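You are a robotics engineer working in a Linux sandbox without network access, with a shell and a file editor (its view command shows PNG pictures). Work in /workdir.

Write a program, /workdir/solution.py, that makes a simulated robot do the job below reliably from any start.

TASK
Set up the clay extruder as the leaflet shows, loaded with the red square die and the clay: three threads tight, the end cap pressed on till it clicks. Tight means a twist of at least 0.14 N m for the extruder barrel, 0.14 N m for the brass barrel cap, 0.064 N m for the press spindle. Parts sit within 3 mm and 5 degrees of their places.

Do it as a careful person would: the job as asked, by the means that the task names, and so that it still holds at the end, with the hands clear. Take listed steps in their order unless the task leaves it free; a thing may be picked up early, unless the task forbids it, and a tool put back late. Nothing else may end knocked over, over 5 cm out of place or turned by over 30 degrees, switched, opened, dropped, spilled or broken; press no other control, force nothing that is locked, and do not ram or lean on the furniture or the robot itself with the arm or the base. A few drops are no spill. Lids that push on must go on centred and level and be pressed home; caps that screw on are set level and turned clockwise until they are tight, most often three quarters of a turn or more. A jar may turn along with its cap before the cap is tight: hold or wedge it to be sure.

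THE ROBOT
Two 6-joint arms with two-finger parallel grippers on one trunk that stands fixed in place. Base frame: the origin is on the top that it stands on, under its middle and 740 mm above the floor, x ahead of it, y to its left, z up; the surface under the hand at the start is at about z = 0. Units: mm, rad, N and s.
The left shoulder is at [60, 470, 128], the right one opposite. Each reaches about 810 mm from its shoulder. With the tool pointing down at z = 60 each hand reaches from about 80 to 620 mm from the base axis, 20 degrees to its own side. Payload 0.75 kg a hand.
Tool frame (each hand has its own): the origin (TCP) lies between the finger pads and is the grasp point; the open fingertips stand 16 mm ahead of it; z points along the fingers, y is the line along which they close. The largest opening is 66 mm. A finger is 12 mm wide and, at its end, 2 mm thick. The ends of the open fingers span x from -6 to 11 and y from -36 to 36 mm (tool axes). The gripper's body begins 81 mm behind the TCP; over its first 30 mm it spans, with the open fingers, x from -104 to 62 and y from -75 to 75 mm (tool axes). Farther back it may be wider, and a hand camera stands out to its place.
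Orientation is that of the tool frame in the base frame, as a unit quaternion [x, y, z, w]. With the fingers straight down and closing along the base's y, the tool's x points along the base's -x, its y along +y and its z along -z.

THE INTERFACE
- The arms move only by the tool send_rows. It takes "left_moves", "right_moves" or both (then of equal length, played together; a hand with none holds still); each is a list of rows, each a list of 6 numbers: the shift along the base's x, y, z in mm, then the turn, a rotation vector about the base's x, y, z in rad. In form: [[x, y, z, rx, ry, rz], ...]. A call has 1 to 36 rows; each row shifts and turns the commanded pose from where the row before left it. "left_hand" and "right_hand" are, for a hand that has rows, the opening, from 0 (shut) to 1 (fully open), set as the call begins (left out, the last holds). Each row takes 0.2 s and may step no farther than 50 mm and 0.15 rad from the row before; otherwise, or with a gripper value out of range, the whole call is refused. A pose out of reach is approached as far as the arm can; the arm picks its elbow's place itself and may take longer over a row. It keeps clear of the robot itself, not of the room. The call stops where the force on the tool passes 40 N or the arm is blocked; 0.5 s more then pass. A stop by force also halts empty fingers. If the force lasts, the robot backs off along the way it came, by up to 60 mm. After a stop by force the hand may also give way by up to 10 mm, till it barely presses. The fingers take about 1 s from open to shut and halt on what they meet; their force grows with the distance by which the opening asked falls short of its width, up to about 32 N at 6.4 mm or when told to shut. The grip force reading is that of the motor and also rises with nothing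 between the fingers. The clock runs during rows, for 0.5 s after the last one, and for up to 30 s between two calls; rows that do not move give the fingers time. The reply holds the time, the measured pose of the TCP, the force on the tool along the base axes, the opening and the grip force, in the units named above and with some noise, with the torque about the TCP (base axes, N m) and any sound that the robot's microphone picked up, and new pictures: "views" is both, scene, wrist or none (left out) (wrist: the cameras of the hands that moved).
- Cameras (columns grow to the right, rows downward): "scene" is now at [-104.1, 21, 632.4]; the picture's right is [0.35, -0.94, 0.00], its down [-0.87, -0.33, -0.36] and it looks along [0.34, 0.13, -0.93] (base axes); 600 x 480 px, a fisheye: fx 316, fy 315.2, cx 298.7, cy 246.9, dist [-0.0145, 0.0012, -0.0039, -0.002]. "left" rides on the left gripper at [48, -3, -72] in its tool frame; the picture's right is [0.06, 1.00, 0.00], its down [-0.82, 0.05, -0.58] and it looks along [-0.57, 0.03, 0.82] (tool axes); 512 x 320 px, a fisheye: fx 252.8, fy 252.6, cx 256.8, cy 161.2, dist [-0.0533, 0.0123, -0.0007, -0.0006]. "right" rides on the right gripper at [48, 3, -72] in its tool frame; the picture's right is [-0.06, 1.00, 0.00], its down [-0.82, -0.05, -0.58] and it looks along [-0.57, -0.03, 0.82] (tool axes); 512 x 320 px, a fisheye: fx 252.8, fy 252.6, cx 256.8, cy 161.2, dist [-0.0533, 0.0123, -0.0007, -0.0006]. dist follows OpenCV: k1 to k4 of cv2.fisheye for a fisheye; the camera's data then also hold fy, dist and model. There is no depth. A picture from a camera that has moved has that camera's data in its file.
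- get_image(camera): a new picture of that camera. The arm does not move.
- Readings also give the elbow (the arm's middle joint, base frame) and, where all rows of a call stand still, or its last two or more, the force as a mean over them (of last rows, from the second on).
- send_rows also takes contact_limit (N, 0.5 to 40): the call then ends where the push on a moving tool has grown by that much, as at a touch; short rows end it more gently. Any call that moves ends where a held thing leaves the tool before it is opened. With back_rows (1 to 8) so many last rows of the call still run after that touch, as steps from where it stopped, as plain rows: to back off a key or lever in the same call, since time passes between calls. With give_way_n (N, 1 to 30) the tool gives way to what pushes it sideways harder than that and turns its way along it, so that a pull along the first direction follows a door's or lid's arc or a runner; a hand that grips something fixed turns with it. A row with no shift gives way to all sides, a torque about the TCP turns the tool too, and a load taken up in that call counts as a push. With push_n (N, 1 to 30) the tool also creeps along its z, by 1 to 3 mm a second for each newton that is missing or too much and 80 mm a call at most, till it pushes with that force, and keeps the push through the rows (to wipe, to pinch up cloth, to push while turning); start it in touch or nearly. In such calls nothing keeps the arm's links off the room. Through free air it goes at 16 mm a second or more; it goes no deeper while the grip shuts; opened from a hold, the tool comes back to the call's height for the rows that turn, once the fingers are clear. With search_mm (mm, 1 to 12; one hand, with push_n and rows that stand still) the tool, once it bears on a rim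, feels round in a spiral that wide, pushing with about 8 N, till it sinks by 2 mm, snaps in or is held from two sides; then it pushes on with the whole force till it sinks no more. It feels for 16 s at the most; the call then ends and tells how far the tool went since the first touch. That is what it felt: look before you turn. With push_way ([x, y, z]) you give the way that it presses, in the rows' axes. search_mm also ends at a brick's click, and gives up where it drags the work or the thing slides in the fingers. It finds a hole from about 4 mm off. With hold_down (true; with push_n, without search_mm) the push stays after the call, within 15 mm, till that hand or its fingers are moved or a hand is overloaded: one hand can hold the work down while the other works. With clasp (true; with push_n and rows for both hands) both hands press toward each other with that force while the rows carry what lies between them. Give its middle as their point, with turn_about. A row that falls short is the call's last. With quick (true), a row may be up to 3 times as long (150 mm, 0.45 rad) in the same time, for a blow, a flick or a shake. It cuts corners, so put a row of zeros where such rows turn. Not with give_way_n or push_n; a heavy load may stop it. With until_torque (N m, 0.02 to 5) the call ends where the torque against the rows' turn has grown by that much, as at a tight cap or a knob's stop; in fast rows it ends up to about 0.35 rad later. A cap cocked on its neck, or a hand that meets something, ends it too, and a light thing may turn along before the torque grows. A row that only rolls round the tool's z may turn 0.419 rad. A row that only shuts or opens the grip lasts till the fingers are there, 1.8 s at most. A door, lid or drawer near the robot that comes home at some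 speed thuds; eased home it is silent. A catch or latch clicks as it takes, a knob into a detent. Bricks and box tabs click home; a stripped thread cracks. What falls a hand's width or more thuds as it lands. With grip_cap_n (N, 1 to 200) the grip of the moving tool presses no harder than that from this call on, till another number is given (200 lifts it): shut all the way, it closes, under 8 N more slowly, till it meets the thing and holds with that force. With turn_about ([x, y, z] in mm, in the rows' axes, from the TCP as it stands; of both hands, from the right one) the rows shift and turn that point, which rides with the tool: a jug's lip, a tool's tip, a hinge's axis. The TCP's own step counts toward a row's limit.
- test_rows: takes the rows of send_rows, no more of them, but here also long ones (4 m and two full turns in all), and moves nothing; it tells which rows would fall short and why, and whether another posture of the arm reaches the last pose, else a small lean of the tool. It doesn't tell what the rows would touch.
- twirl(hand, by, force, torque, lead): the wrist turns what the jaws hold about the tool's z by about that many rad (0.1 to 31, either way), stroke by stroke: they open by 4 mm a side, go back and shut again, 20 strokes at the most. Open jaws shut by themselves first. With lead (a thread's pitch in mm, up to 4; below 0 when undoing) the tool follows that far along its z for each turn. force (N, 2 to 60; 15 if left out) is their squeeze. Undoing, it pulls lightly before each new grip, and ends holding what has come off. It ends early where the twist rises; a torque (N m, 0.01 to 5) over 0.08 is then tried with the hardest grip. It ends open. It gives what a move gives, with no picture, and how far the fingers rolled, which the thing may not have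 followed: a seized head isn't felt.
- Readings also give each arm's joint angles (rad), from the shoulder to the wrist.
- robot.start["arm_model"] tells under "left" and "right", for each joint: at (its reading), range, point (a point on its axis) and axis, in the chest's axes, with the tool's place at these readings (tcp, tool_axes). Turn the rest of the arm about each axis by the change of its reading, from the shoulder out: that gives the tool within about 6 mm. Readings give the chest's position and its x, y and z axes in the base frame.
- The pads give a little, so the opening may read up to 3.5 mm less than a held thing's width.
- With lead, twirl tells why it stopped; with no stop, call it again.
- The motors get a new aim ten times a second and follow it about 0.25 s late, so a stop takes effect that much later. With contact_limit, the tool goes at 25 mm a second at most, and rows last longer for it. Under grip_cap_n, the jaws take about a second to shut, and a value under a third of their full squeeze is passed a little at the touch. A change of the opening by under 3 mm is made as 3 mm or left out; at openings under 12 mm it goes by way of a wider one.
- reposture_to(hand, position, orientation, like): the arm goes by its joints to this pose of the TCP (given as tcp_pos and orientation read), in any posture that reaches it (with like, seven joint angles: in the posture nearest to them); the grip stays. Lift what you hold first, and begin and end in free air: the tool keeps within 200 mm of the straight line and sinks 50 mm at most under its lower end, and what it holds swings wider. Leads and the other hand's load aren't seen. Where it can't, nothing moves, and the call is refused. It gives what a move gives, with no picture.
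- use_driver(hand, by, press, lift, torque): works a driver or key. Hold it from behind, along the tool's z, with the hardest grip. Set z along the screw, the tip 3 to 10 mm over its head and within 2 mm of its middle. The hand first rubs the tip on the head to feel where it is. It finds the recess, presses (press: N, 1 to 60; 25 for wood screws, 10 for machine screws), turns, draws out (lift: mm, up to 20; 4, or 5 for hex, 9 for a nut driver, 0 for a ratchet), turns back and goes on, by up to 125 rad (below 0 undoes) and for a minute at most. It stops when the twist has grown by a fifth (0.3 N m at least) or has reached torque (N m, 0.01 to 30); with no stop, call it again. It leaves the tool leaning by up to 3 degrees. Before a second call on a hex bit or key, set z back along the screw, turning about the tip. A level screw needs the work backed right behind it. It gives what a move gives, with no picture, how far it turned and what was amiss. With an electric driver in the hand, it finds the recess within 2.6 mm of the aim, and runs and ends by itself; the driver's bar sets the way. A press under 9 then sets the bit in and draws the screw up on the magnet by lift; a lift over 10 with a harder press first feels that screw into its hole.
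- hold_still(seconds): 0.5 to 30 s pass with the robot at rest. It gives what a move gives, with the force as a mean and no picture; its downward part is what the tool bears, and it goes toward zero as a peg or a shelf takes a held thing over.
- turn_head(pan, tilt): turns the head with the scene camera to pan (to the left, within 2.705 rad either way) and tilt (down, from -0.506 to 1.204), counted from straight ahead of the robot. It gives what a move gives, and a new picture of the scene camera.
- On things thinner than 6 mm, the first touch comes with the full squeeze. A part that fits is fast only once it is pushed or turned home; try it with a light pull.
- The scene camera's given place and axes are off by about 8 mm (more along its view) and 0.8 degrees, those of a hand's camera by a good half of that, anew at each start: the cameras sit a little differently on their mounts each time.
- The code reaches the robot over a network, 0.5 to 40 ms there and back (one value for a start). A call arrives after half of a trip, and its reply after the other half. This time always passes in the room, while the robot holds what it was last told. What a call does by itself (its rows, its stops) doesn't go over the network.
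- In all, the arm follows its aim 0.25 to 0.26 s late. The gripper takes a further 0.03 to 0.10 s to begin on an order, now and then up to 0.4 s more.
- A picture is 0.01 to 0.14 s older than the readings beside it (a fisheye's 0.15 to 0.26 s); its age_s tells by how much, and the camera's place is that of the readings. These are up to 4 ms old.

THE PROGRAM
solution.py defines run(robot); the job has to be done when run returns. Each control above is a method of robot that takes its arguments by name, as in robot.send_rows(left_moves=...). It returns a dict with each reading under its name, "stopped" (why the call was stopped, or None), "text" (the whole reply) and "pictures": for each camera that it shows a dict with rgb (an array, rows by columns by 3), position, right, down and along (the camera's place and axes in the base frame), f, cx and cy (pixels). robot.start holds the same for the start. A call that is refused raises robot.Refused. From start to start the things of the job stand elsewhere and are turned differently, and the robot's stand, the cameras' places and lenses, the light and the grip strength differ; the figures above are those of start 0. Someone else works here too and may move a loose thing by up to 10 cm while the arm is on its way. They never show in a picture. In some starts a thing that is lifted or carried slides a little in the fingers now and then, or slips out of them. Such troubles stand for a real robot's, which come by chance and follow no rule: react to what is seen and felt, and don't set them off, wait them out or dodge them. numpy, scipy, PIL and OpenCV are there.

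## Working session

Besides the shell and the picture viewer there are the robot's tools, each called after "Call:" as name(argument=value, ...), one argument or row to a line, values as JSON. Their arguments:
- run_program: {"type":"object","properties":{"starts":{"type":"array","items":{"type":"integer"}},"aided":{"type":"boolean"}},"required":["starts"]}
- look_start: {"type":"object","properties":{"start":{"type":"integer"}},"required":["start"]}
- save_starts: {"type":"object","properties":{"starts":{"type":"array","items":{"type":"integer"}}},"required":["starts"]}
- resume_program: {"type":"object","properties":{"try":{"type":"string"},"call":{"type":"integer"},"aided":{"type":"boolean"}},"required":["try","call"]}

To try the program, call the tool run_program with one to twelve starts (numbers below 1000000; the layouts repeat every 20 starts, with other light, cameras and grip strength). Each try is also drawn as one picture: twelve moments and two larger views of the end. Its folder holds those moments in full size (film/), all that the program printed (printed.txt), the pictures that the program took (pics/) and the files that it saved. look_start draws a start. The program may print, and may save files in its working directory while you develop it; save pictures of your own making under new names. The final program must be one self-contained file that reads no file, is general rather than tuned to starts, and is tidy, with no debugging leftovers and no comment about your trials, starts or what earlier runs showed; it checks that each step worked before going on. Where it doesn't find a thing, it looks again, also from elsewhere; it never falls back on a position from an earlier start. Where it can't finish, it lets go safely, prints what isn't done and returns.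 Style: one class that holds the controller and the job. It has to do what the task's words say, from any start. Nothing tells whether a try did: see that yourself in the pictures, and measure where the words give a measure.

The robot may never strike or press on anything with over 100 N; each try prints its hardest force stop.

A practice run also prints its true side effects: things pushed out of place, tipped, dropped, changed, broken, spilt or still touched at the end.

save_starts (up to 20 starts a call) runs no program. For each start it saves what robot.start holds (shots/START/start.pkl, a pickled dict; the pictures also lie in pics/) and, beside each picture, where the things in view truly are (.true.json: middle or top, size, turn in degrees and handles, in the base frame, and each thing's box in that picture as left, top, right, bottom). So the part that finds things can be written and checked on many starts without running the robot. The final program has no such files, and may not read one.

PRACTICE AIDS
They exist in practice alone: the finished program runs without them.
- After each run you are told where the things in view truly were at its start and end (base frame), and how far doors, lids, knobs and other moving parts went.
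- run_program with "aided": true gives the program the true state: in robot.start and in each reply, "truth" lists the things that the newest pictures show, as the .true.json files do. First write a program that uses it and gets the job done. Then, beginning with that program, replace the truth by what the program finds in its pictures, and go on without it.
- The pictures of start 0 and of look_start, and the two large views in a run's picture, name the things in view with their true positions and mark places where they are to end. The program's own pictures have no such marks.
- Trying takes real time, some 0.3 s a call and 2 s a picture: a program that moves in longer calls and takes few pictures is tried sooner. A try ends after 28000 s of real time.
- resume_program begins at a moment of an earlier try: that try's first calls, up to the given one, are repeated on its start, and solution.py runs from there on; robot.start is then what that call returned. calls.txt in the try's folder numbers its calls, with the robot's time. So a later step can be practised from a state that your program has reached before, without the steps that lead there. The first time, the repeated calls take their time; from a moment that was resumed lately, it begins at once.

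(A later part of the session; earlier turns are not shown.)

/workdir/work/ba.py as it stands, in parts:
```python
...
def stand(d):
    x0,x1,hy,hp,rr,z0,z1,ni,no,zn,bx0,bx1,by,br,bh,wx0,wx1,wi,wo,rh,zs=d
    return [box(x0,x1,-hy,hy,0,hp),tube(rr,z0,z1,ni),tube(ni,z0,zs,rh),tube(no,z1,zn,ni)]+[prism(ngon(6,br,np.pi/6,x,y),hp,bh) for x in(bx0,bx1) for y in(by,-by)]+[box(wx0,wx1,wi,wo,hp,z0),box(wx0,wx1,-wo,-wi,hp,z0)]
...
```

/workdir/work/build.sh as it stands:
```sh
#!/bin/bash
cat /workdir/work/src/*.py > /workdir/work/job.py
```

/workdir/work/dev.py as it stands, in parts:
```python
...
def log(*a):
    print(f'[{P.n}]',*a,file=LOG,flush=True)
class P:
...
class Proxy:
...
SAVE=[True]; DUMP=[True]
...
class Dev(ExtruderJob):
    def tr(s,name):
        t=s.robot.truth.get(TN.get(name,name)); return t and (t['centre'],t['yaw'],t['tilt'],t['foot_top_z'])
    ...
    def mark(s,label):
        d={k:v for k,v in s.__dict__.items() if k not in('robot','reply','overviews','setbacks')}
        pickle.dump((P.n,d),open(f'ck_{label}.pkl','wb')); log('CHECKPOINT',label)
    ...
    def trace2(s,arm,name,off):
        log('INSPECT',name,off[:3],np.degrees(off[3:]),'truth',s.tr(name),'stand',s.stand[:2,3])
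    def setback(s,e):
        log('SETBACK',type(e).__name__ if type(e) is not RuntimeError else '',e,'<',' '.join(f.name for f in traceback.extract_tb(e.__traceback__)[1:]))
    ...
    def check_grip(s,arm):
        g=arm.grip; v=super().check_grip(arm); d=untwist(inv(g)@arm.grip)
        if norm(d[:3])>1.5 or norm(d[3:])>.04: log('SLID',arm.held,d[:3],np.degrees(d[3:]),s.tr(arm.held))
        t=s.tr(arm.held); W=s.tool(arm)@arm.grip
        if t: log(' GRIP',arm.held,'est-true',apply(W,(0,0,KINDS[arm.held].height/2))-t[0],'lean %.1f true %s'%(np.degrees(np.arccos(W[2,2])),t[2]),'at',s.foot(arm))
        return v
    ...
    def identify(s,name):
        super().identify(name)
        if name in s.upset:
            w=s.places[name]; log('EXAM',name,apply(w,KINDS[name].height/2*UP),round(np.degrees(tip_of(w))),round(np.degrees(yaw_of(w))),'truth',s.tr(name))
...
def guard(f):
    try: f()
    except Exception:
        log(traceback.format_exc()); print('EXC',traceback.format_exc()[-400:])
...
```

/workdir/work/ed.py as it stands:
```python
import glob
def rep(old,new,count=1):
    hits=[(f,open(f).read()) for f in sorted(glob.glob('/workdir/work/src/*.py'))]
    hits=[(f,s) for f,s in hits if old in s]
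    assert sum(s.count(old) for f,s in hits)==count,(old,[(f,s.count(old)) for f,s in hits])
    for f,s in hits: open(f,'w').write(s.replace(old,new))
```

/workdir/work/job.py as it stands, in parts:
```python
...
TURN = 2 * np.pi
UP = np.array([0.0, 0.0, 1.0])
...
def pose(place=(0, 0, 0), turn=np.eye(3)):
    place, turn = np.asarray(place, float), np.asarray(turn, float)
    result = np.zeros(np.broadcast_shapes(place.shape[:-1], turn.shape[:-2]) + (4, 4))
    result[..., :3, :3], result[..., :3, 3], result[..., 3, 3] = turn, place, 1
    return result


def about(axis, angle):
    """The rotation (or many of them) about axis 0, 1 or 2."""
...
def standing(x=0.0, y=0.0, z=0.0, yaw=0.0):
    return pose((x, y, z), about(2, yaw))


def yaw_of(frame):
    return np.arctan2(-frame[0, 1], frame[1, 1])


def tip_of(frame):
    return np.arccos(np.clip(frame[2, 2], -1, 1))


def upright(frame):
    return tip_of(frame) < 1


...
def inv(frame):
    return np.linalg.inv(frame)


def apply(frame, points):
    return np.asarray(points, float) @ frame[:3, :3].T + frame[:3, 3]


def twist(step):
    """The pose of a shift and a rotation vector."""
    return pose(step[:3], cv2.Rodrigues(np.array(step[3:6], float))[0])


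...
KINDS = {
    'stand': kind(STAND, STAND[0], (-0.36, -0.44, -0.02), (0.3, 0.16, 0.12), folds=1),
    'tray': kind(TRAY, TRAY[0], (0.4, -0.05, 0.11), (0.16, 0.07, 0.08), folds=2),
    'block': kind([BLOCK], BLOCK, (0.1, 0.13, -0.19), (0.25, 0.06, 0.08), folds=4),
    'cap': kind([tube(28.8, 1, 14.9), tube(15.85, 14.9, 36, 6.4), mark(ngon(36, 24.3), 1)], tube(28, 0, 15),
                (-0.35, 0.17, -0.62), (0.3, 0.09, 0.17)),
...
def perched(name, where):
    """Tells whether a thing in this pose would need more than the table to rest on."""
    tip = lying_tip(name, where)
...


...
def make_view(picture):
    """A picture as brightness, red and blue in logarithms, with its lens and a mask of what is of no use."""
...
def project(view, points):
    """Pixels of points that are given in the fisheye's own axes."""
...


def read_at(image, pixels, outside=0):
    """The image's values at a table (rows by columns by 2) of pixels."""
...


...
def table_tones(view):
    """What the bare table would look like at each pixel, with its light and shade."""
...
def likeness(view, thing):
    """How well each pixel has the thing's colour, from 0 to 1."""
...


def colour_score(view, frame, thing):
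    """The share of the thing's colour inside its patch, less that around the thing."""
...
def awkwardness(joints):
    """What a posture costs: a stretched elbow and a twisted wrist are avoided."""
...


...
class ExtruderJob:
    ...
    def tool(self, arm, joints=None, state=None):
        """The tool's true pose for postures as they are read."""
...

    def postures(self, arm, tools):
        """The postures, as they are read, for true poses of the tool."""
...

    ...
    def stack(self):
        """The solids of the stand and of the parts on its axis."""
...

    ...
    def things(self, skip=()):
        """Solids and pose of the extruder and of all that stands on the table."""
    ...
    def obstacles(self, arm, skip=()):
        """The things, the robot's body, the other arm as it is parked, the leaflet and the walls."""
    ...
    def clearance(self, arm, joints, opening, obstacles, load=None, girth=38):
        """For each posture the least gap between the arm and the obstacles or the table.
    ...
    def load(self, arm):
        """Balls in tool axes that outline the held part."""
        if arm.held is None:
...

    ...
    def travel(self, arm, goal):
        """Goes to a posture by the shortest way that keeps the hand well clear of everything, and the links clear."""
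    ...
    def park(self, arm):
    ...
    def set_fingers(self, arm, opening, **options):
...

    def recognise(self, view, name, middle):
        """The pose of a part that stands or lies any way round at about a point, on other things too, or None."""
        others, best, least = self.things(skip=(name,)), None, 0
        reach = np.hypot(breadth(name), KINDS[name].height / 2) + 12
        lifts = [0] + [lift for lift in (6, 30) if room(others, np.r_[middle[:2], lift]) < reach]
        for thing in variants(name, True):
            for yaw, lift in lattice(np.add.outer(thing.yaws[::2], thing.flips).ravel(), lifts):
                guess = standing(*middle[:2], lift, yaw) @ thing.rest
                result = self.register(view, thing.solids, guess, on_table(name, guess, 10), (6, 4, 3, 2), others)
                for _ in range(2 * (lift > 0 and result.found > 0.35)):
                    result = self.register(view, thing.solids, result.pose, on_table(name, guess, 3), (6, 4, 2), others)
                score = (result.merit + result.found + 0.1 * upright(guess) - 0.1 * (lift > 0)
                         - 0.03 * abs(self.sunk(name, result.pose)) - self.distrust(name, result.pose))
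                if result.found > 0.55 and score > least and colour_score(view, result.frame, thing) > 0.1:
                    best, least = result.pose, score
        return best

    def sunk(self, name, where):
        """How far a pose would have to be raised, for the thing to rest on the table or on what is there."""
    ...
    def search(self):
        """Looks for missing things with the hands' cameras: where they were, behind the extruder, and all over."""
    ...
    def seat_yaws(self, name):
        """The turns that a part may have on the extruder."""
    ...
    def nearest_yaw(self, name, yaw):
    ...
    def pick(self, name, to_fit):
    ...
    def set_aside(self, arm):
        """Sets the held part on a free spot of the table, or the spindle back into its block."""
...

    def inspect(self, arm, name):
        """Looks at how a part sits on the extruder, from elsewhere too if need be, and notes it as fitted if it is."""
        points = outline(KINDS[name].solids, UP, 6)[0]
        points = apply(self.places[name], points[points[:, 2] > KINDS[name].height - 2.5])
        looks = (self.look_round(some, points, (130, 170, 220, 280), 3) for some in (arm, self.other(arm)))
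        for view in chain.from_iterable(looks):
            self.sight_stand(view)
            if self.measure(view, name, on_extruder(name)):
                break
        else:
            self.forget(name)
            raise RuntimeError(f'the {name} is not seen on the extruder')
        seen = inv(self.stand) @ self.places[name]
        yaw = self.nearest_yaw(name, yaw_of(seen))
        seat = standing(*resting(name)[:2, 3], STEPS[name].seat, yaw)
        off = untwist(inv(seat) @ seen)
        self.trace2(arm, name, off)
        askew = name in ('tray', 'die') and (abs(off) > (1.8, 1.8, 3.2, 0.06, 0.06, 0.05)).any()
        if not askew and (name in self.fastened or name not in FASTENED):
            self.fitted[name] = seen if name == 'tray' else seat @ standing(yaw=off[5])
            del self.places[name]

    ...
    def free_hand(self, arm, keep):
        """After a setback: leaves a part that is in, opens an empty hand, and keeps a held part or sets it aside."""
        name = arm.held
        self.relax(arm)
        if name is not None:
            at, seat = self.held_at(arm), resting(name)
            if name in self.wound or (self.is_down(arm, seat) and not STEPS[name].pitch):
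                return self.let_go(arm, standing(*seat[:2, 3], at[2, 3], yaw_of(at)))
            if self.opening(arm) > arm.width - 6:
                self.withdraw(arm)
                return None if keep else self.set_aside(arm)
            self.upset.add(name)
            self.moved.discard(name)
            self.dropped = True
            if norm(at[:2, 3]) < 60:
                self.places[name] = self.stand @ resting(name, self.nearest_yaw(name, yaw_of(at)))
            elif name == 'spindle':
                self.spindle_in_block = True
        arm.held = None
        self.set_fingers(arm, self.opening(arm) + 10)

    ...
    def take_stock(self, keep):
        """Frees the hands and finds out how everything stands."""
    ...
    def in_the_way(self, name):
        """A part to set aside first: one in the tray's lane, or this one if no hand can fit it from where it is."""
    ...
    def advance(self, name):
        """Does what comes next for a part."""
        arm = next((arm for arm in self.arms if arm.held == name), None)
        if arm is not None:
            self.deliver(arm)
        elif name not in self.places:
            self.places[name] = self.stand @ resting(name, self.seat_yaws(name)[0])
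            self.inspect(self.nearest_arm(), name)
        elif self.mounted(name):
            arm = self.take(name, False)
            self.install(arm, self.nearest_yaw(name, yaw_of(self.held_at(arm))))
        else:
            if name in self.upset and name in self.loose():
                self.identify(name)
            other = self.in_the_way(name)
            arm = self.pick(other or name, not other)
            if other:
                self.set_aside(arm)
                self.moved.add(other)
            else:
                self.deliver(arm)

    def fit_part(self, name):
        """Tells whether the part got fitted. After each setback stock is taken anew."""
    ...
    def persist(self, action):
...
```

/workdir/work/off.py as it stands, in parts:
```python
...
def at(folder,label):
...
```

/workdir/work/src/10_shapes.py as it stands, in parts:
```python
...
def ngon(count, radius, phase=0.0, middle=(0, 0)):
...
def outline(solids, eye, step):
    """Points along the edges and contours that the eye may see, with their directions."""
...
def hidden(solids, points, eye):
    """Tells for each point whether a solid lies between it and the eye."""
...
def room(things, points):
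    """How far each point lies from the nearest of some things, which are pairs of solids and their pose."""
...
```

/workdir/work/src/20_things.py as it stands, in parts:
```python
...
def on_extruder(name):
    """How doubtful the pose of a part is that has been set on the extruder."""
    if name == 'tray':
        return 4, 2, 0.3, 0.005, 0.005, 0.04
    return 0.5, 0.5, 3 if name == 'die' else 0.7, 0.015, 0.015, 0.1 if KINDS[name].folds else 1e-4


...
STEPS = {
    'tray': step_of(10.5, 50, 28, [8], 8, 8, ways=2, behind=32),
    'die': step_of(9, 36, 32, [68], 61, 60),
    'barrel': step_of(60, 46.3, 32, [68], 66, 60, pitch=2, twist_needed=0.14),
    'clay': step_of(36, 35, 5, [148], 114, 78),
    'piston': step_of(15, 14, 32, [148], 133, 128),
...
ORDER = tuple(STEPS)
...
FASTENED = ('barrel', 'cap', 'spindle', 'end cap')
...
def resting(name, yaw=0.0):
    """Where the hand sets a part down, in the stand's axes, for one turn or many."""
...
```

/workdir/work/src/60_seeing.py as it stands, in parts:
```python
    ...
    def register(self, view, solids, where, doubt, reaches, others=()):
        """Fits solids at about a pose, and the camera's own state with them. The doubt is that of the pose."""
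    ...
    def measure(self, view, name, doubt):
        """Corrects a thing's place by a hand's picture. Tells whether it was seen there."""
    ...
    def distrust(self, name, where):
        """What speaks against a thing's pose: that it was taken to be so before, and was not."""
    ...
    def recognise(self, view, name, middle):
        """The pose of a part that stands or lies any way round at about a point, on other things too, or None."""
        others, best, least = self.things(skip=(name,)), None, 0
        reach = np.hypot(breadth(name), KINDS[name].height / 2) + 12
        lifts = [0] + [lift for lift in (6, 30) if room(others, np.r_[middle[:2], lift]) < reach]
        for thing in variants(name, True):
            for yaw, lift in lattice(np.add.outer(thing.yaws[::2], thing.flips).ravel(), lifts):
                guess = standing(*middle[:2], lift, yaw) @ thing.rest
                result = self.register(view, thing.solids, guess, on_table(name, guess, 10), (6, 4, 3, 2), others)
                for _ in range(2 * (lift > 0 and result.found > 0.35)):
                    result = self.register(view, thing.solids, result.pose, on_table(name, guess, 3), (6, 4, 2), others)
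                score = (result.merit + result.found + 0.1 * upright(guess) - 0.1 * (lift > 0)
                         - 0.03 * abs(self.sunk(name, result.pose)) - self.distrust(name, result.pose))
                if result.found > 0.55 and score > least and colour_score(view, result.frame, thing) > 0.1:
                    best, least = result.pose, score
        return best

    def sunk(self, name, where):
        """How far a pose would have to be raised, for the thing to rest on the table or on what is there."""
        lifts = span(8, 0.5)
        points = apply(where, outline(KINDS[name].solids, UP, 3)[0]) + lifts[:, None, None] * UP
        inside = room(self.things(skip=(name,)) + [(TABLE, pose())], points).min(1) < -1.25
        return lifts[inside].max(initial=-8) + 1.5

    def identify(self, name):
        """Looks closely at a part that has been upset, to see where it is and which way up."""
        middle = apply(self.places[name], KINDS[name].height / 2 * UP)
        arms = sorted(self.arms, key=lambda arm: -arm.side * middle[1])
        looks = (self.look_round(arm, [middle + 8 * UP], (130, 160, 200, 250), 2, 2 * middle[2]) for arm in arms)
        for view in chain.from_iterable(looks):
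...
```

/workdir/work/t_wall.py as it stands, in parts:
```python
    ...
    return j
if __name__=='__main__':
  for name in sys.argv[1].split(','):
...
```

```bash
cd /workdir/work; export OMP_NUM_THREADS=1 OPENBLAS_NUM_THREADS=1; cat > t_perch.py <<'E'
from off import *
import job,glob,re,ast
def view_of(f,j):
    d=pickle.load(open(f,'rb')); h,w=d['rgb'].shape[:2]
    v=make_view(dict(rgb=d['rgb'],f=d['focal'][0],fy=d['focal'][1],cx=d['middle'][0],cy=d['middle'][1],dist=d['bend'],right=[1,0,0],down=[0,1,0],along=[0,0,1],position=[0,0,0]))
    v.mask=np.unpackbits(d['mask'])[:h*w].reshape(h,w).copy(); v.eye=Record(state=np.zeros(6),cov=np.diag([.7,.7,.7,.004,.004,.004])**2); v.camera=lambda s:d['cam']@twist(s); v.rgb=d['rgb']; return v
def cases(folder):
    """identify views of a run: (checkpoint, call, name, truth)"""
    out=[]; ck=name=truth=None; tr={}; seen=set()
    for l in open(f'/workdir/runs/{folder}/log.txt'):
        n=int(l[1:l.index(']')]) if l.startswith('[') else 0
        m=re.search(r'(UPSET|EXAM) ([a-z ]+?) [\[(N].*truth (\(.*\))',l)
        if m: tr[m[2]]=ast.literal_eval(m[3])
        if 'ADVANCE' in l: ck=n; name=re.search(r'ADVANCE (.*) t ',l)[1]; first=True
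        if ' fit ' in l and 'recognise' in l and n not in seen: seen.add(n); out.append([ck,n,name,tr.get(name)])
        if m and m[1]=='EXAM' and out: out[-1][3]=tr[m[2]]
    return out
def test(folder,ck,n,name,t,verbose=False):
    j=at(folder,ck); f=sorted(glob.glob(f'/workdir/runs/{folder}/f{n:04d}_*.pkl'))[-1]; v=view_of(f,j)
    middle=apply(j.places[name],KINDS[name].height/2*UP); t0=time.time(); w=j.recognise(v,name,middle)
    s='None' if w is None else '%s tip %.0f sunk %.1f%s'%(apply(w,KINDS[name].height/2*UP)-t[0],np.degrees(tip_of(w)),j.sunk(name,w),' P'*int(perched(name,w)))
    print(folder[:3],folder[9:],n,name,'z',t[0][2],'tilt',t[2],'| off %.0f |'%norm((middle-t[0])[:2]),s,'%.0fs'%(time.time()-t0),flush=True)
if __name__=='__main__':
    for folder in sys.argv[2:]:
        for c in cases(folder):
            if c[3] and (sys.argv[1]=='all' or c[2] in sys.argv[1].replace('_',' ').split(',')): test(folder,*c)
E
(python t_perch.py die 039_start161 > s0.txt 2>&1 & python t_perch.py all 039_start164 > s1.txt 2>&1; wait); cat s0.txt s1.txt
```

```text
039 161 166 die z 13.0 tilt 17 | off 8 | [ 6.8 -4.5 -2.7] tip 16 sunk 2.5 P 20s
039 161 181 die z 13.0 tilt 17 | off 4 | [ 5.4 -3.2 -1.8] tip 15 sunk 1.5 P 21s
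039 161 196 die z 13.0 tilt 17 | off 8 | [ 8.  -4.7 -2.6] tip 16 sunk 2.0 P 19s
039 161 211 die z 13.0 tilt 17 | off 8 | [ 7.7 -4.5 -2.2] tip 16 sunk 2.0 P 15s
039 161 224 die z 13.0 tilt 17 | off 8 | [ 4.  -4.1  5.5] tip 109 sunk 1.0 P 26s
039 161 226 die z 13.0 tilt 17 | off 8 | [ 8.  -4.8 -2.5] tip 16 sunk 2.0 P 21s
039 161 242 die z 13.0 tilt 17 | off 8 | [ 7.9 -4.6 -2.4] tip 15 sunk 2.0 P 23s
039 161 245 die z 13.0 tilt 17 | off 8 | [ 5.5 -4.3 -2.4] tip 14 sunk 1.5 P 23s
039 161 266 die z 13.0 tilt 17 | off 8 | [ 8.2 -4.9 -2.7] tip 15 sunk 2.0 P 20s
039 161 282 die z 13.0 tilt 17 | off 7 | [ 7.9 -4.7 -2.3] tip 16 sunk 2.0 P 20s
039 161 298 die z 13.0 tilt 17 | off 8 | [ 7.4 -4.4 -2.2] tip 15 sunk 1.5 P 20s
039 161 301 die z 13.0 tilt 17 | off 8 | [ 5.8 -4.9 -3. ] tip 15 sunk 2.5 P 23s
039 161 317 die z 13.0 tilt 17 | off 8 | [ 7.9 -4.7 -2.2] tip 16 sunk 2.0 P 22s
039 161 320 die z 13.0 tilt 17 | off 8 | [ 6.2 -5.3 -3.4] tip 15 sunk 2.5 P 20s
039 164 216 die z 9.0 tilt 0 | off 10 | [ 2.  -7.9  2.2] tip 6 sunk -1.5 P 14s
039 164 289 barrel z 26.0 tilt 93 | off 8 | [ 1.2 -8.2  0.3] tip 93 sunk 0.0 39s
039 164 319 barrel z 44.0 tilt 0 | off 5 | [ 0.1 -9.1  0. ] tip 0 sunk -1.0 5s
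039 164 425 clay z 25.0 tilt 0 | off 9 | [ 2.2 -9.   0. ] tip 0 sunk -2.0 2s
039 164 491 piston z 16.0 tilt 0 | off 10 | [ 2.8 -9.8  0.1] tip 0 sunk -1.0 6s
039 164 680 spindle z 41.0 tilt 81 | off 16 | [-1.9 -8.7  1.9] tip 77 sunk -1.0 P 18s
039 164 683 spindle z 41.0 tilt 81 | off 16 | [ 0.4 -9.8 -0. ] tip 80 sunk 0.5 P 24s
039 164 685 spindle z 41.0 tilt 81 | off 16 | [-0.8 -7.2  1.5] tip 81 sunk -1.0 P 25s
039 164 703 spindle z 41.0 tilt 81 | off 17 | [ 5.7 -3.6 -5.6] tip 91 sunk 7.5 P 27s
039 164 740 spindle z 41.0 tilt 81 | off 301 | None 3s
039 164 775 spindle z 41.0 tilt 81 | off 71 | [ 27.4 -36.4 -31.9] tip 88 sunk 1.5 P 22s
039 164 876 spindle z 41.0 tilt 81 | off 276 | None 3s
039 164 896 spindle z 41.0 tilt 81 | off 25 | [ 17.3  13.8 -31. ] tip 84 sunk 9.5 26s
```

```bash
cd /workdir/work; export OMP_NUM_THREADS=1 OPENBLAS_NUM_THREADS=1; ls ../runs/037_start140/f*.pkl | wc -l; ls ../runs/036_start127/f*.pkl | wc -l; cat > t_fp.py <<'E'
from t_perch import *
# is the next part 'seen' on the extruder in the picture in which the last was inspected?
import collections
res=collections.defaultdict(list); true=collections.defaultdict(list)
for folder in sys.argv[1:]:
    folder=folder.split('/')[-1]; L=open(f'/workdir/runs/{folder}/log.txt').read().split('\n'); cks=sorted(int(f.split('_')[-1][:-4]) for f in glob.glob(f'/workdir/runs/{folder}/ck_*.pkl'))
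    for l in L:
        m=re.match(r'\[(\d+)\] INSPECT ([a-z ]+?) \[',l)
        if not m: continue
        n=int(m[1]); fs=sorted(glob.glob(f'/workdir/runs/{folder}/f{n:04d}_*.pkl'))
        if not fs: continue
        true[m[2]].append(pickle.load(open(fs[-1],'rb'))['found'])
        if n not in cks or m[2]=='end cap': continue
        j=at(folder,n); name=ORDER[ORDER.index(m[2])+1]
        if m[2] not in j.fitted: continue
        v=view_of(fs[-1],j); j.places.pop(name,None)
        for h in {STEPS[name].rest,STEPS[name].seat}:
            w=j.stand@standing(0,0,h); r=j.register(v,KINDS[name].solids,w,on_extruder(name),(4,3,2,2),j.things()); res[name,h].append(r.found)
for k,v in res.items(): print('absent',k,np.round(sorted(v)[-5:],2).tolist(),len(v))
for k,v in true.items(): print('present',k,np.round(sorted(v)[:5],2).tolist(),len(v))
E
python t_fp.py ../runs/037_start* ../runs/039_start16[235] ../runs/036_start*
```

```text
0
0
absent ('die', 60) [0.61, 0.66, 0.68] 3
absent ('die', 61) [0.6, 0.67, 0.68] 3
absent ('barrel', 66) [0.16, 0.18, 0.22] 3
absent ('barrel', 60) [0.16, 0.21, 0.25] 3
absent ('clay', 114) [0.31, 0.31, 0.38] 3
absent ('clay', 78) [0.0, 0.44, 0.58] 3
absent ('piston', 128) [0.27, 0.28, 0.31] 3
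absent ('piston', 133) [0.28, 0.29, 0.32] 3
absent ('cap', 145) [0.13, 0.19, 0.2] 3
absent ('cap', 139) [0.19, 0.2, 0.25] 3
absent ('spindle', 162) [0.13, 0.15, 0.19] 3
absent ('spindle', 174) [0.13, 0.18, 0.21] 3
absent ('wheel', 228) [0.2, 0.21, 0.27] 3
absent ('end cap', 242.5) [0.23, 0.25, 0.44] 3
absent ('end cap', 244.5) [0.22, 0.26, 0.31] 3
present tray [0.58, 0.7, 0.8] 3
present die [0.64, 0.64, 0.65] 3
present barrel [0.84, 0.85, 0.88] 3
present clay [0.84, 0.87, 0.92] 3
present piston [0.72, 0.75, 0.79] 3
present cap [0.81, 0.81, 0.87] 3
present spindle [0.68, 0.76, 0.76] 3
present wheel [0.87, 0.87, 0.95] 3
present end cap [0.84, 0.85, 0.88] 3ls: cannot access '../runs/037_start140/f*.pkl': No such file or directory
ls: cannot access '../runs/036_start127/f*.pkl': No such file or directory
```

```bash
cd /workdir/work; export OMP_NUM_THREADS=1 OPENBLAS_NUM_THREADS=1; for r in ../runs/0[23]*; do ls $r/f0*.pkl >/dev/null 2>&1 && echo -n "${r##*/} "; done; echo; cat > t_fp2.py <<'E'
from t_perch import *
def hue(j,v,name,frame):
    pts=np.c_[ngon(12,12.5),np.full(12,KINDS[name].height)]; back=inv(v.camera(v.eye.state)); W=inv(back)@frame
    vis=~hidden(j.stack(),apply(inv(j.stand)@W,pts),(inv(j.stand)@inv(back))[:3,3]); px=project(v,apply(frame,pts[vis]))[None]
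    if not vis.any(): return 'none'
    return '%d %s like %.2f'%(vis.sum(),np.round(np.median(read_at(v.tones-table_tones(v).astype(np.float32),px)[0],0),2).tolist(),read_at(likeness(v,KINDS[name]),px).mean())
for folder in sys.argv[1:]:
    folder=folder.split('/')[-1]; L=open(f'/workdir/runs/{folder}/log.txt').read().split('\n'); cks=sorted(int(f.split('_')[-1][:-4]) for f in glob.glob(f'/workdir/runs/{folder}/ck_*.pkl') if f[-5].isdigit())
    for l in L:
        m=re.match(r'\[(\d+)\] INSPECT (tray|die|barrel|clay) \[',l)
        if not m: continue
        n=int(m[1]); fs=sorted(glob.glob(f'/workdir/runs/{folder}/f{n:04d}_*.pkl'))
        if not fs or n not in cks: continue
        j=at(folder,n); v=view_of(fs[-1],j); name={'tray':'die','barrel':'clay'}.get(m[2],m[2]); j.fitted.pop(name,None); j.places.pop(name,None)
        r=j.register(v,KINDS[name].solids,j.stand@standing(0,0,STEPS[name].seat),on_extruder(name),(4,3,2,2),j.things())
        print(name,'present' if name==m[2] else 'absent ','found %.2f'%r.found,hue(j,v,name,r.frame),'cs %.2f'%colour_score(v,r.frame,KINDS[name]))
E
python t_fp2.py ../runs/039_start* ../runs/03[12]_start* 2>&1 | sort | head -60
```

```text
022_start0 022_start4 023_start0 023_start4 024_start0 033_start0 033_start12 033_start6 033_start8 035_start1 035_start10 035_start16 035_start7 038_start160 038_start161 038_start162 038_start163 038_start164 038_start165 038_start166 038_start167 039_start160 039_start161 039_start162 039_start163 039_start164 039_start165 
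clay absent  found 0.00 none cs -0.00
clay absent  found 0.37 7 [-0.9399999976158142, 0.5400000214576721, 0.09000000357627869] like 0.01 cs 0.00
clay absent  found 0.44 7 [-0.9200000166893005, 0.4399999976158142, 0.10000000149011612] like 0.02 cs 0.00
clay absent  found 0.58 6 [-0.9700000286102295, 0.5299999713897705, 0.07999999821186066] like 0.01 cs 0.00
clay present found 0.00 2 [-0.5099999904632568, 0.25999999046325684, 0.009999999776482582] like 0.32 cs -0.04
clay present found 0.84 7 [-0.5199999809265137, 0.3100000023841858, -0.009999999776482582] like 0.54 cs 0.09
clay present found 0.91 5 [-0.47999998927116394, 0.2800000011920929, 0.019999999552965164] like 0.34 cs 0.05
clay present found 0.92 6 [-0.4300000071525574, 0.28999999165534973, 0.0] like 0.57 cs 0.10
die absent  found 0.56 12 [-1.149999976158142, -0.2800000011920929, 0.03999999910593033] like 0.00 cs -0.00
die absent  found 0.61 12 [-0.9200000166893005, -0.2800000011920929, -0.019999999552965164] like 0.00 cs -0.00
die absent  found 0.61 12 [-0.9300000071525574, -0.27000001072883606, 0.029999999329447746] like 0.00 cs -0.00
die absent  found 0.66 12 [-0.9200000166893005, -0.3100000023841858, 0.029999999329447746] like 0.00 cs -0.00
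die absent  found 0.68 12 [-0.8399999737739563, -0.30000001192092896, 0.009999999776482582] like 0.00 cs -0.00
die present found 0.64 12 [-0.27000001072883606, 0.7799999713897705, 0.03999999910593033] like 0.98 cs 0.71
die present found 0.64 12 [-0.44999998807907104, 0.8399999737739563, 0.019999999552965164] like 0.84 cs 0.45
die present found 0.66 12 [-0.3100000023841858, 0.800000011920929, 0.05000000074505806] like 0.98 cs 0.63
die present found 0.72 12 [-0.3100000023841858, 0.7699999809265137, 0.05000000074505806] like 0.99 cs 0.70
```

```bash
cd /workdir/work; export OMP_NUM_THREADS=1 OPENBLAS_NUM_THREADS=1; cat > e15.py <<'E'
from ed import rep
rep('''    return 0.5, 0.5, 3 if name == 'die' else 0.7, 0.015,''','''    return 0.5, 0.5, {'die': 3, 'wheel': 6}.get(name, 0.7), 0.015,''')
rep('''            if self.measure(view, name, on_extruder(name)):
                break
''','''            if self.measure(view, name, on_extruder(name)) and self.shows_colour(view, name):
                break
''')
rep('''        askew = name in ('tray', 'die') and (abs(off) > (1.8, 1.8, 3.2, 0.06, 0.06, 0.05)).any()
''','''        askew = off[2] > 5 or name in ('tray', 'die') and (abs(off) > (1.8, 1.8, 3.2, 0.06, 0.06, 0.05)).any()
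''')
rep('''    def inspect(self, arm, name):''','''    def shows_colour(self, view, name):
        """Tells a die or clay that was lost from its empty seat, whose edges look alike, by the colour of its top."""
        if name not in self.upset or name not in ('die', 'clay'):
            return True
        points = apply(inv(self.stand) @ self.places[name], np.c_[ngon(12, 12.5), np.full(12, KINDS[name].height)])
        camera = inv(self.stand) @ view.camera(view.eye.state)
        like = read_at(likeness(view, KINDS[name]), project(view, apply(inv(camera), points))[None])[0]
        free = ~hidden(self.stack(), points, camera[:3, 3])
        return (like[free] > 0.1).sum() > 0.7 * free.sum()

    def suppose_on_extruder(self, name, yaw=0.0):
        """Notes a lost part as having fallen into its place, which is then looked at."""
        height = STEPS[name].rest if name in FASTENED else STEPS[name].seat
        self.places[name] = self.stand @ standing(*resting(name)[:2, 3], height, self.nearest_yaw(name, yaw))

    def inspect(self, arm, name):''')
rep('''            if norm(at[:2, 3]) < 60:
                self.places[name] = self.stand @ resting(name, self.nearest_yaw(name, yaw_of(at)))
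''','''            if norm(at[:2, 3]) < 60:
                self.suppose_on_extruder(name, yaw_of(at))
''')
rep('''            self.places[name] = self.stand @ resting(name, self.seat_yaws(name)[0])
''','''            self.suppose_on_extruder(name)
''')
rep('''                score = (result.merit + result.found + 0.1 * upright(guess) - 0.1 * (lift > 0)
                         - 0.03 * abs(self.sunk(name, result.pose)) - self.distrust(name, result.pose))
''','''                score = (result.merit + result.found + 0.1 * upright(guess) - 0.1 * (lift > 0)
                         - 0.03 * self.unrest(name, result.pose) - self.distrust(name, result.pose))
''')
rep('''        return lifts[inside].max(initial=-8) + 1.5
''','''        return lifts[inside].max(initial=-8) + 1.5

    def unrest(self, name, where):
        """By how many mm a pose misses that the thing bears on something and, if perched, touches another thing."""
        gap = room(self.things(skip=(name,)), apply(where, outline(KINDS[name].solids, UP, 3)[0])).min()
        return abs(self.sunk(name, where)) + perched(name, where) * np.clip(gap, 0, 10)
''')
E
python e15.py; ./build.sh; cat >> dev.py <<'E'
class Perch(Drop):
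    """dev test: lets each part go just over the plate's edge, the plate or the block, then runs the recovery"""
    def toss(s,name):
        arm=s.pick(name,False); s.check_grip(arm); s.upset.add(name); s.moved.discard(name); rng=s.rng
        for _ in range(300):
            u=rng.uniform()
            if u<.2 and not s.spindle_in_block: p=s.places['block'][:3,3]+np.r_[rng.normal(0,14,2),32]
            else:
                p=np.r_[rng.uniform(-130,80),rng.uniform(-82,82),8]
                if abs(p[1])<30 and -95<p[0]<45: continue
                p=apply(s.stand,p)
            w=standing(*p[:2],p[2]+rng.uniform(6,70),rng.uniform(0,TURN))@pose(turn=about(1,rng.uniform(0,.5)))
            q=s.postures(arm,w@inv(arm.grip))
            if awkwardness(q)<3 and s.clearance(arm,q,66,s.obstacles(arm),s.load(arm))[0]>4: break
        s.travel(arm,q); log('DROP',name,'at',(s.tool(arm)@arm.grip)[:3,3])
        s.set_fingers(arm,66); s.reply=s.robot.hold_still(seconds=2); arm.held=None; s.dropped=True; s.informed=False
    def run1(s,name):
        tossed=False
        for attempt in range(9):
            try:
                if not s.informed:
                    s.take_stock(keep=attempt%3!=2 and name in [a.held for a in s.arms]); s.informed=True
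                arm=next((a for a in s.arms if a.held==name),None)
                if arm: s.set_aside(arm)
                elif not tossed: s.toss(name); tossed=True; continue
                else:
                    s.mark(f'{P.n}'); log('ADVANCE',name,'t',s.reply['t'])
                    if name in s.upset: s.identify(name)
                    w=s.places[name]; direct=not upright(w) and s.in_the_way(name) is None
                    arm=s.pick(name,direct); s.check_grip(arm); s.set_aside(arm)
                    if not direct: s.moved.add(name)
                if tossed and upright(s.places[name]): return True
            except s.setbacks as e:
                s.setback(e); s.informed=False
    def go(s,names,first=()):
        s.rng=np.random.default_rng(int(abs(s.reply['left_tcp_pos'][0]*1000)))
        for name in first: s.fit_part(name)
        for name in s.rng.permutation(names).tolist():
            ok=s.run1(name); log('RESULT',name,ok,s.tr(name))
        for arm in s.arms:
            s.persist(lambda: s.free_hand(arm,keep=False)); s.persist(lambda: s.park(arm))
E
python - <<'E'
s=open('/workdir/work/dev.py').read()
s=s.replace("""'stand',s.stand[:2,3])""","""'stand',s.stand[:2,3])
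        if name in ('wheel','end cap') and s.tr('wheel') and s.tr('spindle'): log('HEX',name,(s.tr('wheel')[1]-s.tr('spindle')[1]+30)%60-30,s.tr('wheel')[1],s.tr('spindle')[1],'believed',[round(np.degrees(yaw_of(s.stand@s.fitted[n]))) for n in ('wheel','spindle') if n in s.fitted])""")
open('/workdir/work/dev.py','w').write(s)
E
cat > perchsol.sh <<'E'
#!/bin/bash
cd /workdir/work; ./build.sh; cat > /workdir/solution.py <<F
import sys; sys.path.insert(0,'/workdir/work')
from dev import *
SAVE[0]=False; DUMP[0]=True
def run(robot):
    guard(lambda: Perch(Proxy(robot)).go($1))
F
E
chmod +x perchsol.sh; ./perchsol.sh "['wheel','die']"; df -h /workdir | tail -1
```

```text
/dev/vda        252G   14G   69G  17% /
```

Call:
run_program(
  starts=[220,223],
  aided=true,
)

```text
start 220: the program ran to its end; ended at 300 s after 154 calls; force stops 0; side effects: none; picture: runs/041_start220/film.png
truly, at the start (base frame, mm): catch tray middle [354.0, 218.0, 9.0], turned -155.0 degrees; square die middle [488.0, 328.0, 9.0], turned -71.0 degrees; terracotta clay roll middle [33.0, 147.0, 25.0], turned 127.0 degrees; piston middle [124.0, 51.0, 16.0], turned -53.0 degrees; hand wheel middle [221.0, -119.0, 7.0], turned -129.0 degrees; extruder barrel middle [344.0, 399.0, 44.0], turned 6.0 degrees; brass barrel cap middle [275.0, 95.0, 18.0], turned 75.0 degrees; press spindle middle [322.0, -168.0, 51.0], turned -82.0 degrees; end cap middle [205.0, -241.0, 8.0], turned 87.0 degrees; round die middle [250.0, 180.0, 9.0], turned -90.0 degrees; spindle block middle [322.0, -168.0, 16.0], turned -82.0 degrees; triangle die middle [250.0, 320.0, 9.0], turned -90.0 degrees; leaflet middle [610.0, 28.0, 133.0], turned -93.0 degrees
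truly, at the end (base frame, mm): catch tray middle [354.0, 218.0, 9.0], turned -155.0 degrees; square die middle [177.0, 251.0, 9.0], turned 150.0 degrees; terracotta clay roll middle [33.0, 147.0, 25.0], turned 127.0 degrees; piston middle [124.0, 51.0, 16.0], turned -53.0 degrees; hand wheel middle [135.0, 153.0, 7.0], turned -75.0 degrees; extruder barrel middle [344.0, 399.0, 44.0], turned 6.0 degrees; brass barrel cap middle [275.0, 95.0, 18.0], turned 75.0 degrees; press spindle middle [322.0, -168.0, 51.0], turned -82.0 degrees; end cap middle [205.0, -241.0, 8.0], turned 87.0 degrees; triangle die middle [250.0, 320.0, 9.0], turned -90.0 degrees; round die middle [250.0, 180.0, 9.0], turned -90.0 degrees; spindle block middle [322.0, -168.0, 16.0], turned -82.0 degrees

start 223: the program ran to its end; ended at 275 s after 151 calls; force stops 0; side effects: none; picture: runs/041_start223/film.png
truly, at the start (base frame, mm): catch tray middle [188.0, 175.0, 9.0], turned 18.0 degrees; square die middle [391.0, 212.0, 9.0], turned -61.0 degrees; terracotta clay roll middle [454.0, 61.0, 25.0], turned 78.0 degrees; piston middle [169.0, -58.0, 16.0], turned 50.0 degrees; hand wheel middle [490.0, -275.0, 7.0], turned -99.0 degrees; extruder barrel middle [454.0, 408.0, 44.0], turned 38.0 degrees; brass barrel cap middle [141.0, -322.0, 18.0], turned -40.0 degrees; press spindle middle [400.0, -35.0, 51.0], turned -120.0 degrees; end cap middle [436.0, -165.0, 8.0], turned -2.0 degrees; spindle block middle [400.0, -35.0, 16.0], turned -120.0 degrees; leaflet middle [639.0, 129.0, 133.0], turned -88.0 degrees; round die middle [250.0, 280.0, 9.0], turned -90.0 degrees; triangle die middle [250.0, 420.0, 9.0], turned -90.0 degrees
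truly, at the end (base frame, mm):
```

```bash
cd /workdir/work; ./sd 041 220 223 2>/dev/null
```

```text
== 220
 54 DROP wheel at 270 -53 61 
 63 UPSET wheel 257 10 7 0 -4 truth 246 5 17 -92 174 
 65 EXAM wheel 252 11 16 5 -2 truth 246 5 17 -92 174 
 92 RESULT wheel True 135 153 7 -75 180 
 110 DROP die at 370 65 41 
 119 UPSET die 367 133 9 0 0 truth 360 124 9 148 0 
 121 EXAM die 366 132 9 0 -1 truth 360 124 9 148 0 
 149 RESULT die True 177 251 9 150 0 
== 223
 57 DROP wheel at 238 82 34 
 66 UPSET wheel 230 82 7 0 4 truth 223 82 12 -42 10 
 68 EXAM wheel 229 82 12 9 3 truth 223 82 12 -42 10 
 92 RESULT wheel True 277 -95 7 -74 0 
 112 DROP die at 251 26 48 
 121 UPSET die 171 32 18 90 19 truth 168 32 9 -118 180 
 123 EXAM die 173 32 9 0 -1 truth 168 32 9 -118 180 
 146 RESULT die True 392 262 9 -74 180 
```

```bash
cd /workdir/work; python - <<'E'
import cv2,glob,numpy as np,pickle
from job import *
ims=[]
for r,ns in (('041_start223',(103,105,126,128)),('041_start220',(44,46,68,70))):
    fs=[f for f in sorted(glob.glob(f'/workdir/runs/{r}/f*.pkl')) if pickle.load(open(f,'rb'))['who']=='measure']
    last={}
    for f in fs: last[f[-10:-6]]=f
    for n,f in last.items():
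        d=pickle.load(open(f,'rb'))
        if (d['name'],r[-1]) not in (('die','3'),('wheel','0')): continue
        v=Record(middle=d['middle'],focal=d['focal'],bend=d['bend']); c=project(v,apply(d['frame'],(0,0,8)))
        im=cv2.getRectSubPix(d['rgb'][:,:,::-1].copy(),(160,160),(float(c[0]),float(c[1]))); im=cv2.resize((255*(im/255.)**.6).astype(np.uint8),None,fx=2,fy=2,interpolation=cv2.INTER_CUBIC); cv2.putText(im,r[-3:]+' '+n,(4,14),0,.5,(0,255,255),1); ims.append(im)
while len(ims)%4: ims.append(0*ims[0])
cv2.imwrite('a.png',np.vstack([np.hstack(ims[i:i+4]) for i in range(0,len(ims),4)]))
E
```

```text
(no output)
```

View /workdir/work/a.png

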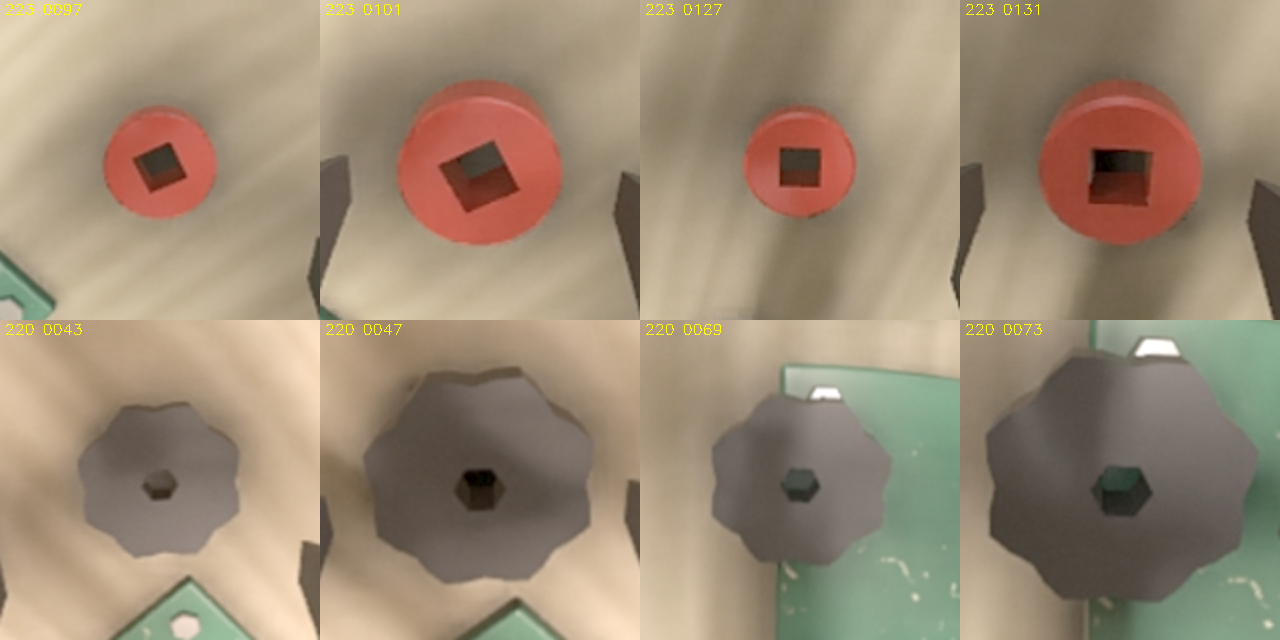

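```bash
cd /workdir/work; python - <<'E'
s=open('dev.py').read()
s=s.replace("""        for name in first: s.fit_part(name)
        for name in s.rng.permutation(names).tolist():
""","""        if first and s.rng.uniform()<.5: first=()
        for name in first: s.fit_part(name)
        for name in s.rng.permutation([n for n in names if n not in first]).tolist():
""")
s=s.replace("""            ok=s.run1(name); log('RESULT',name,ok,s.tr(name))""","""            ok=s.run1(name); log('RESULT',name,ok,s.tr(name))
            if not ok: s.fitted.setdefault(name,standing(z=-500)); s.places.pop(name,None); s.upset.discard(name)""")
open('dev.py','w').write(s)
E
./perchsol.sh "ORDER,('tray','die')"
```

```text
(no output)
```

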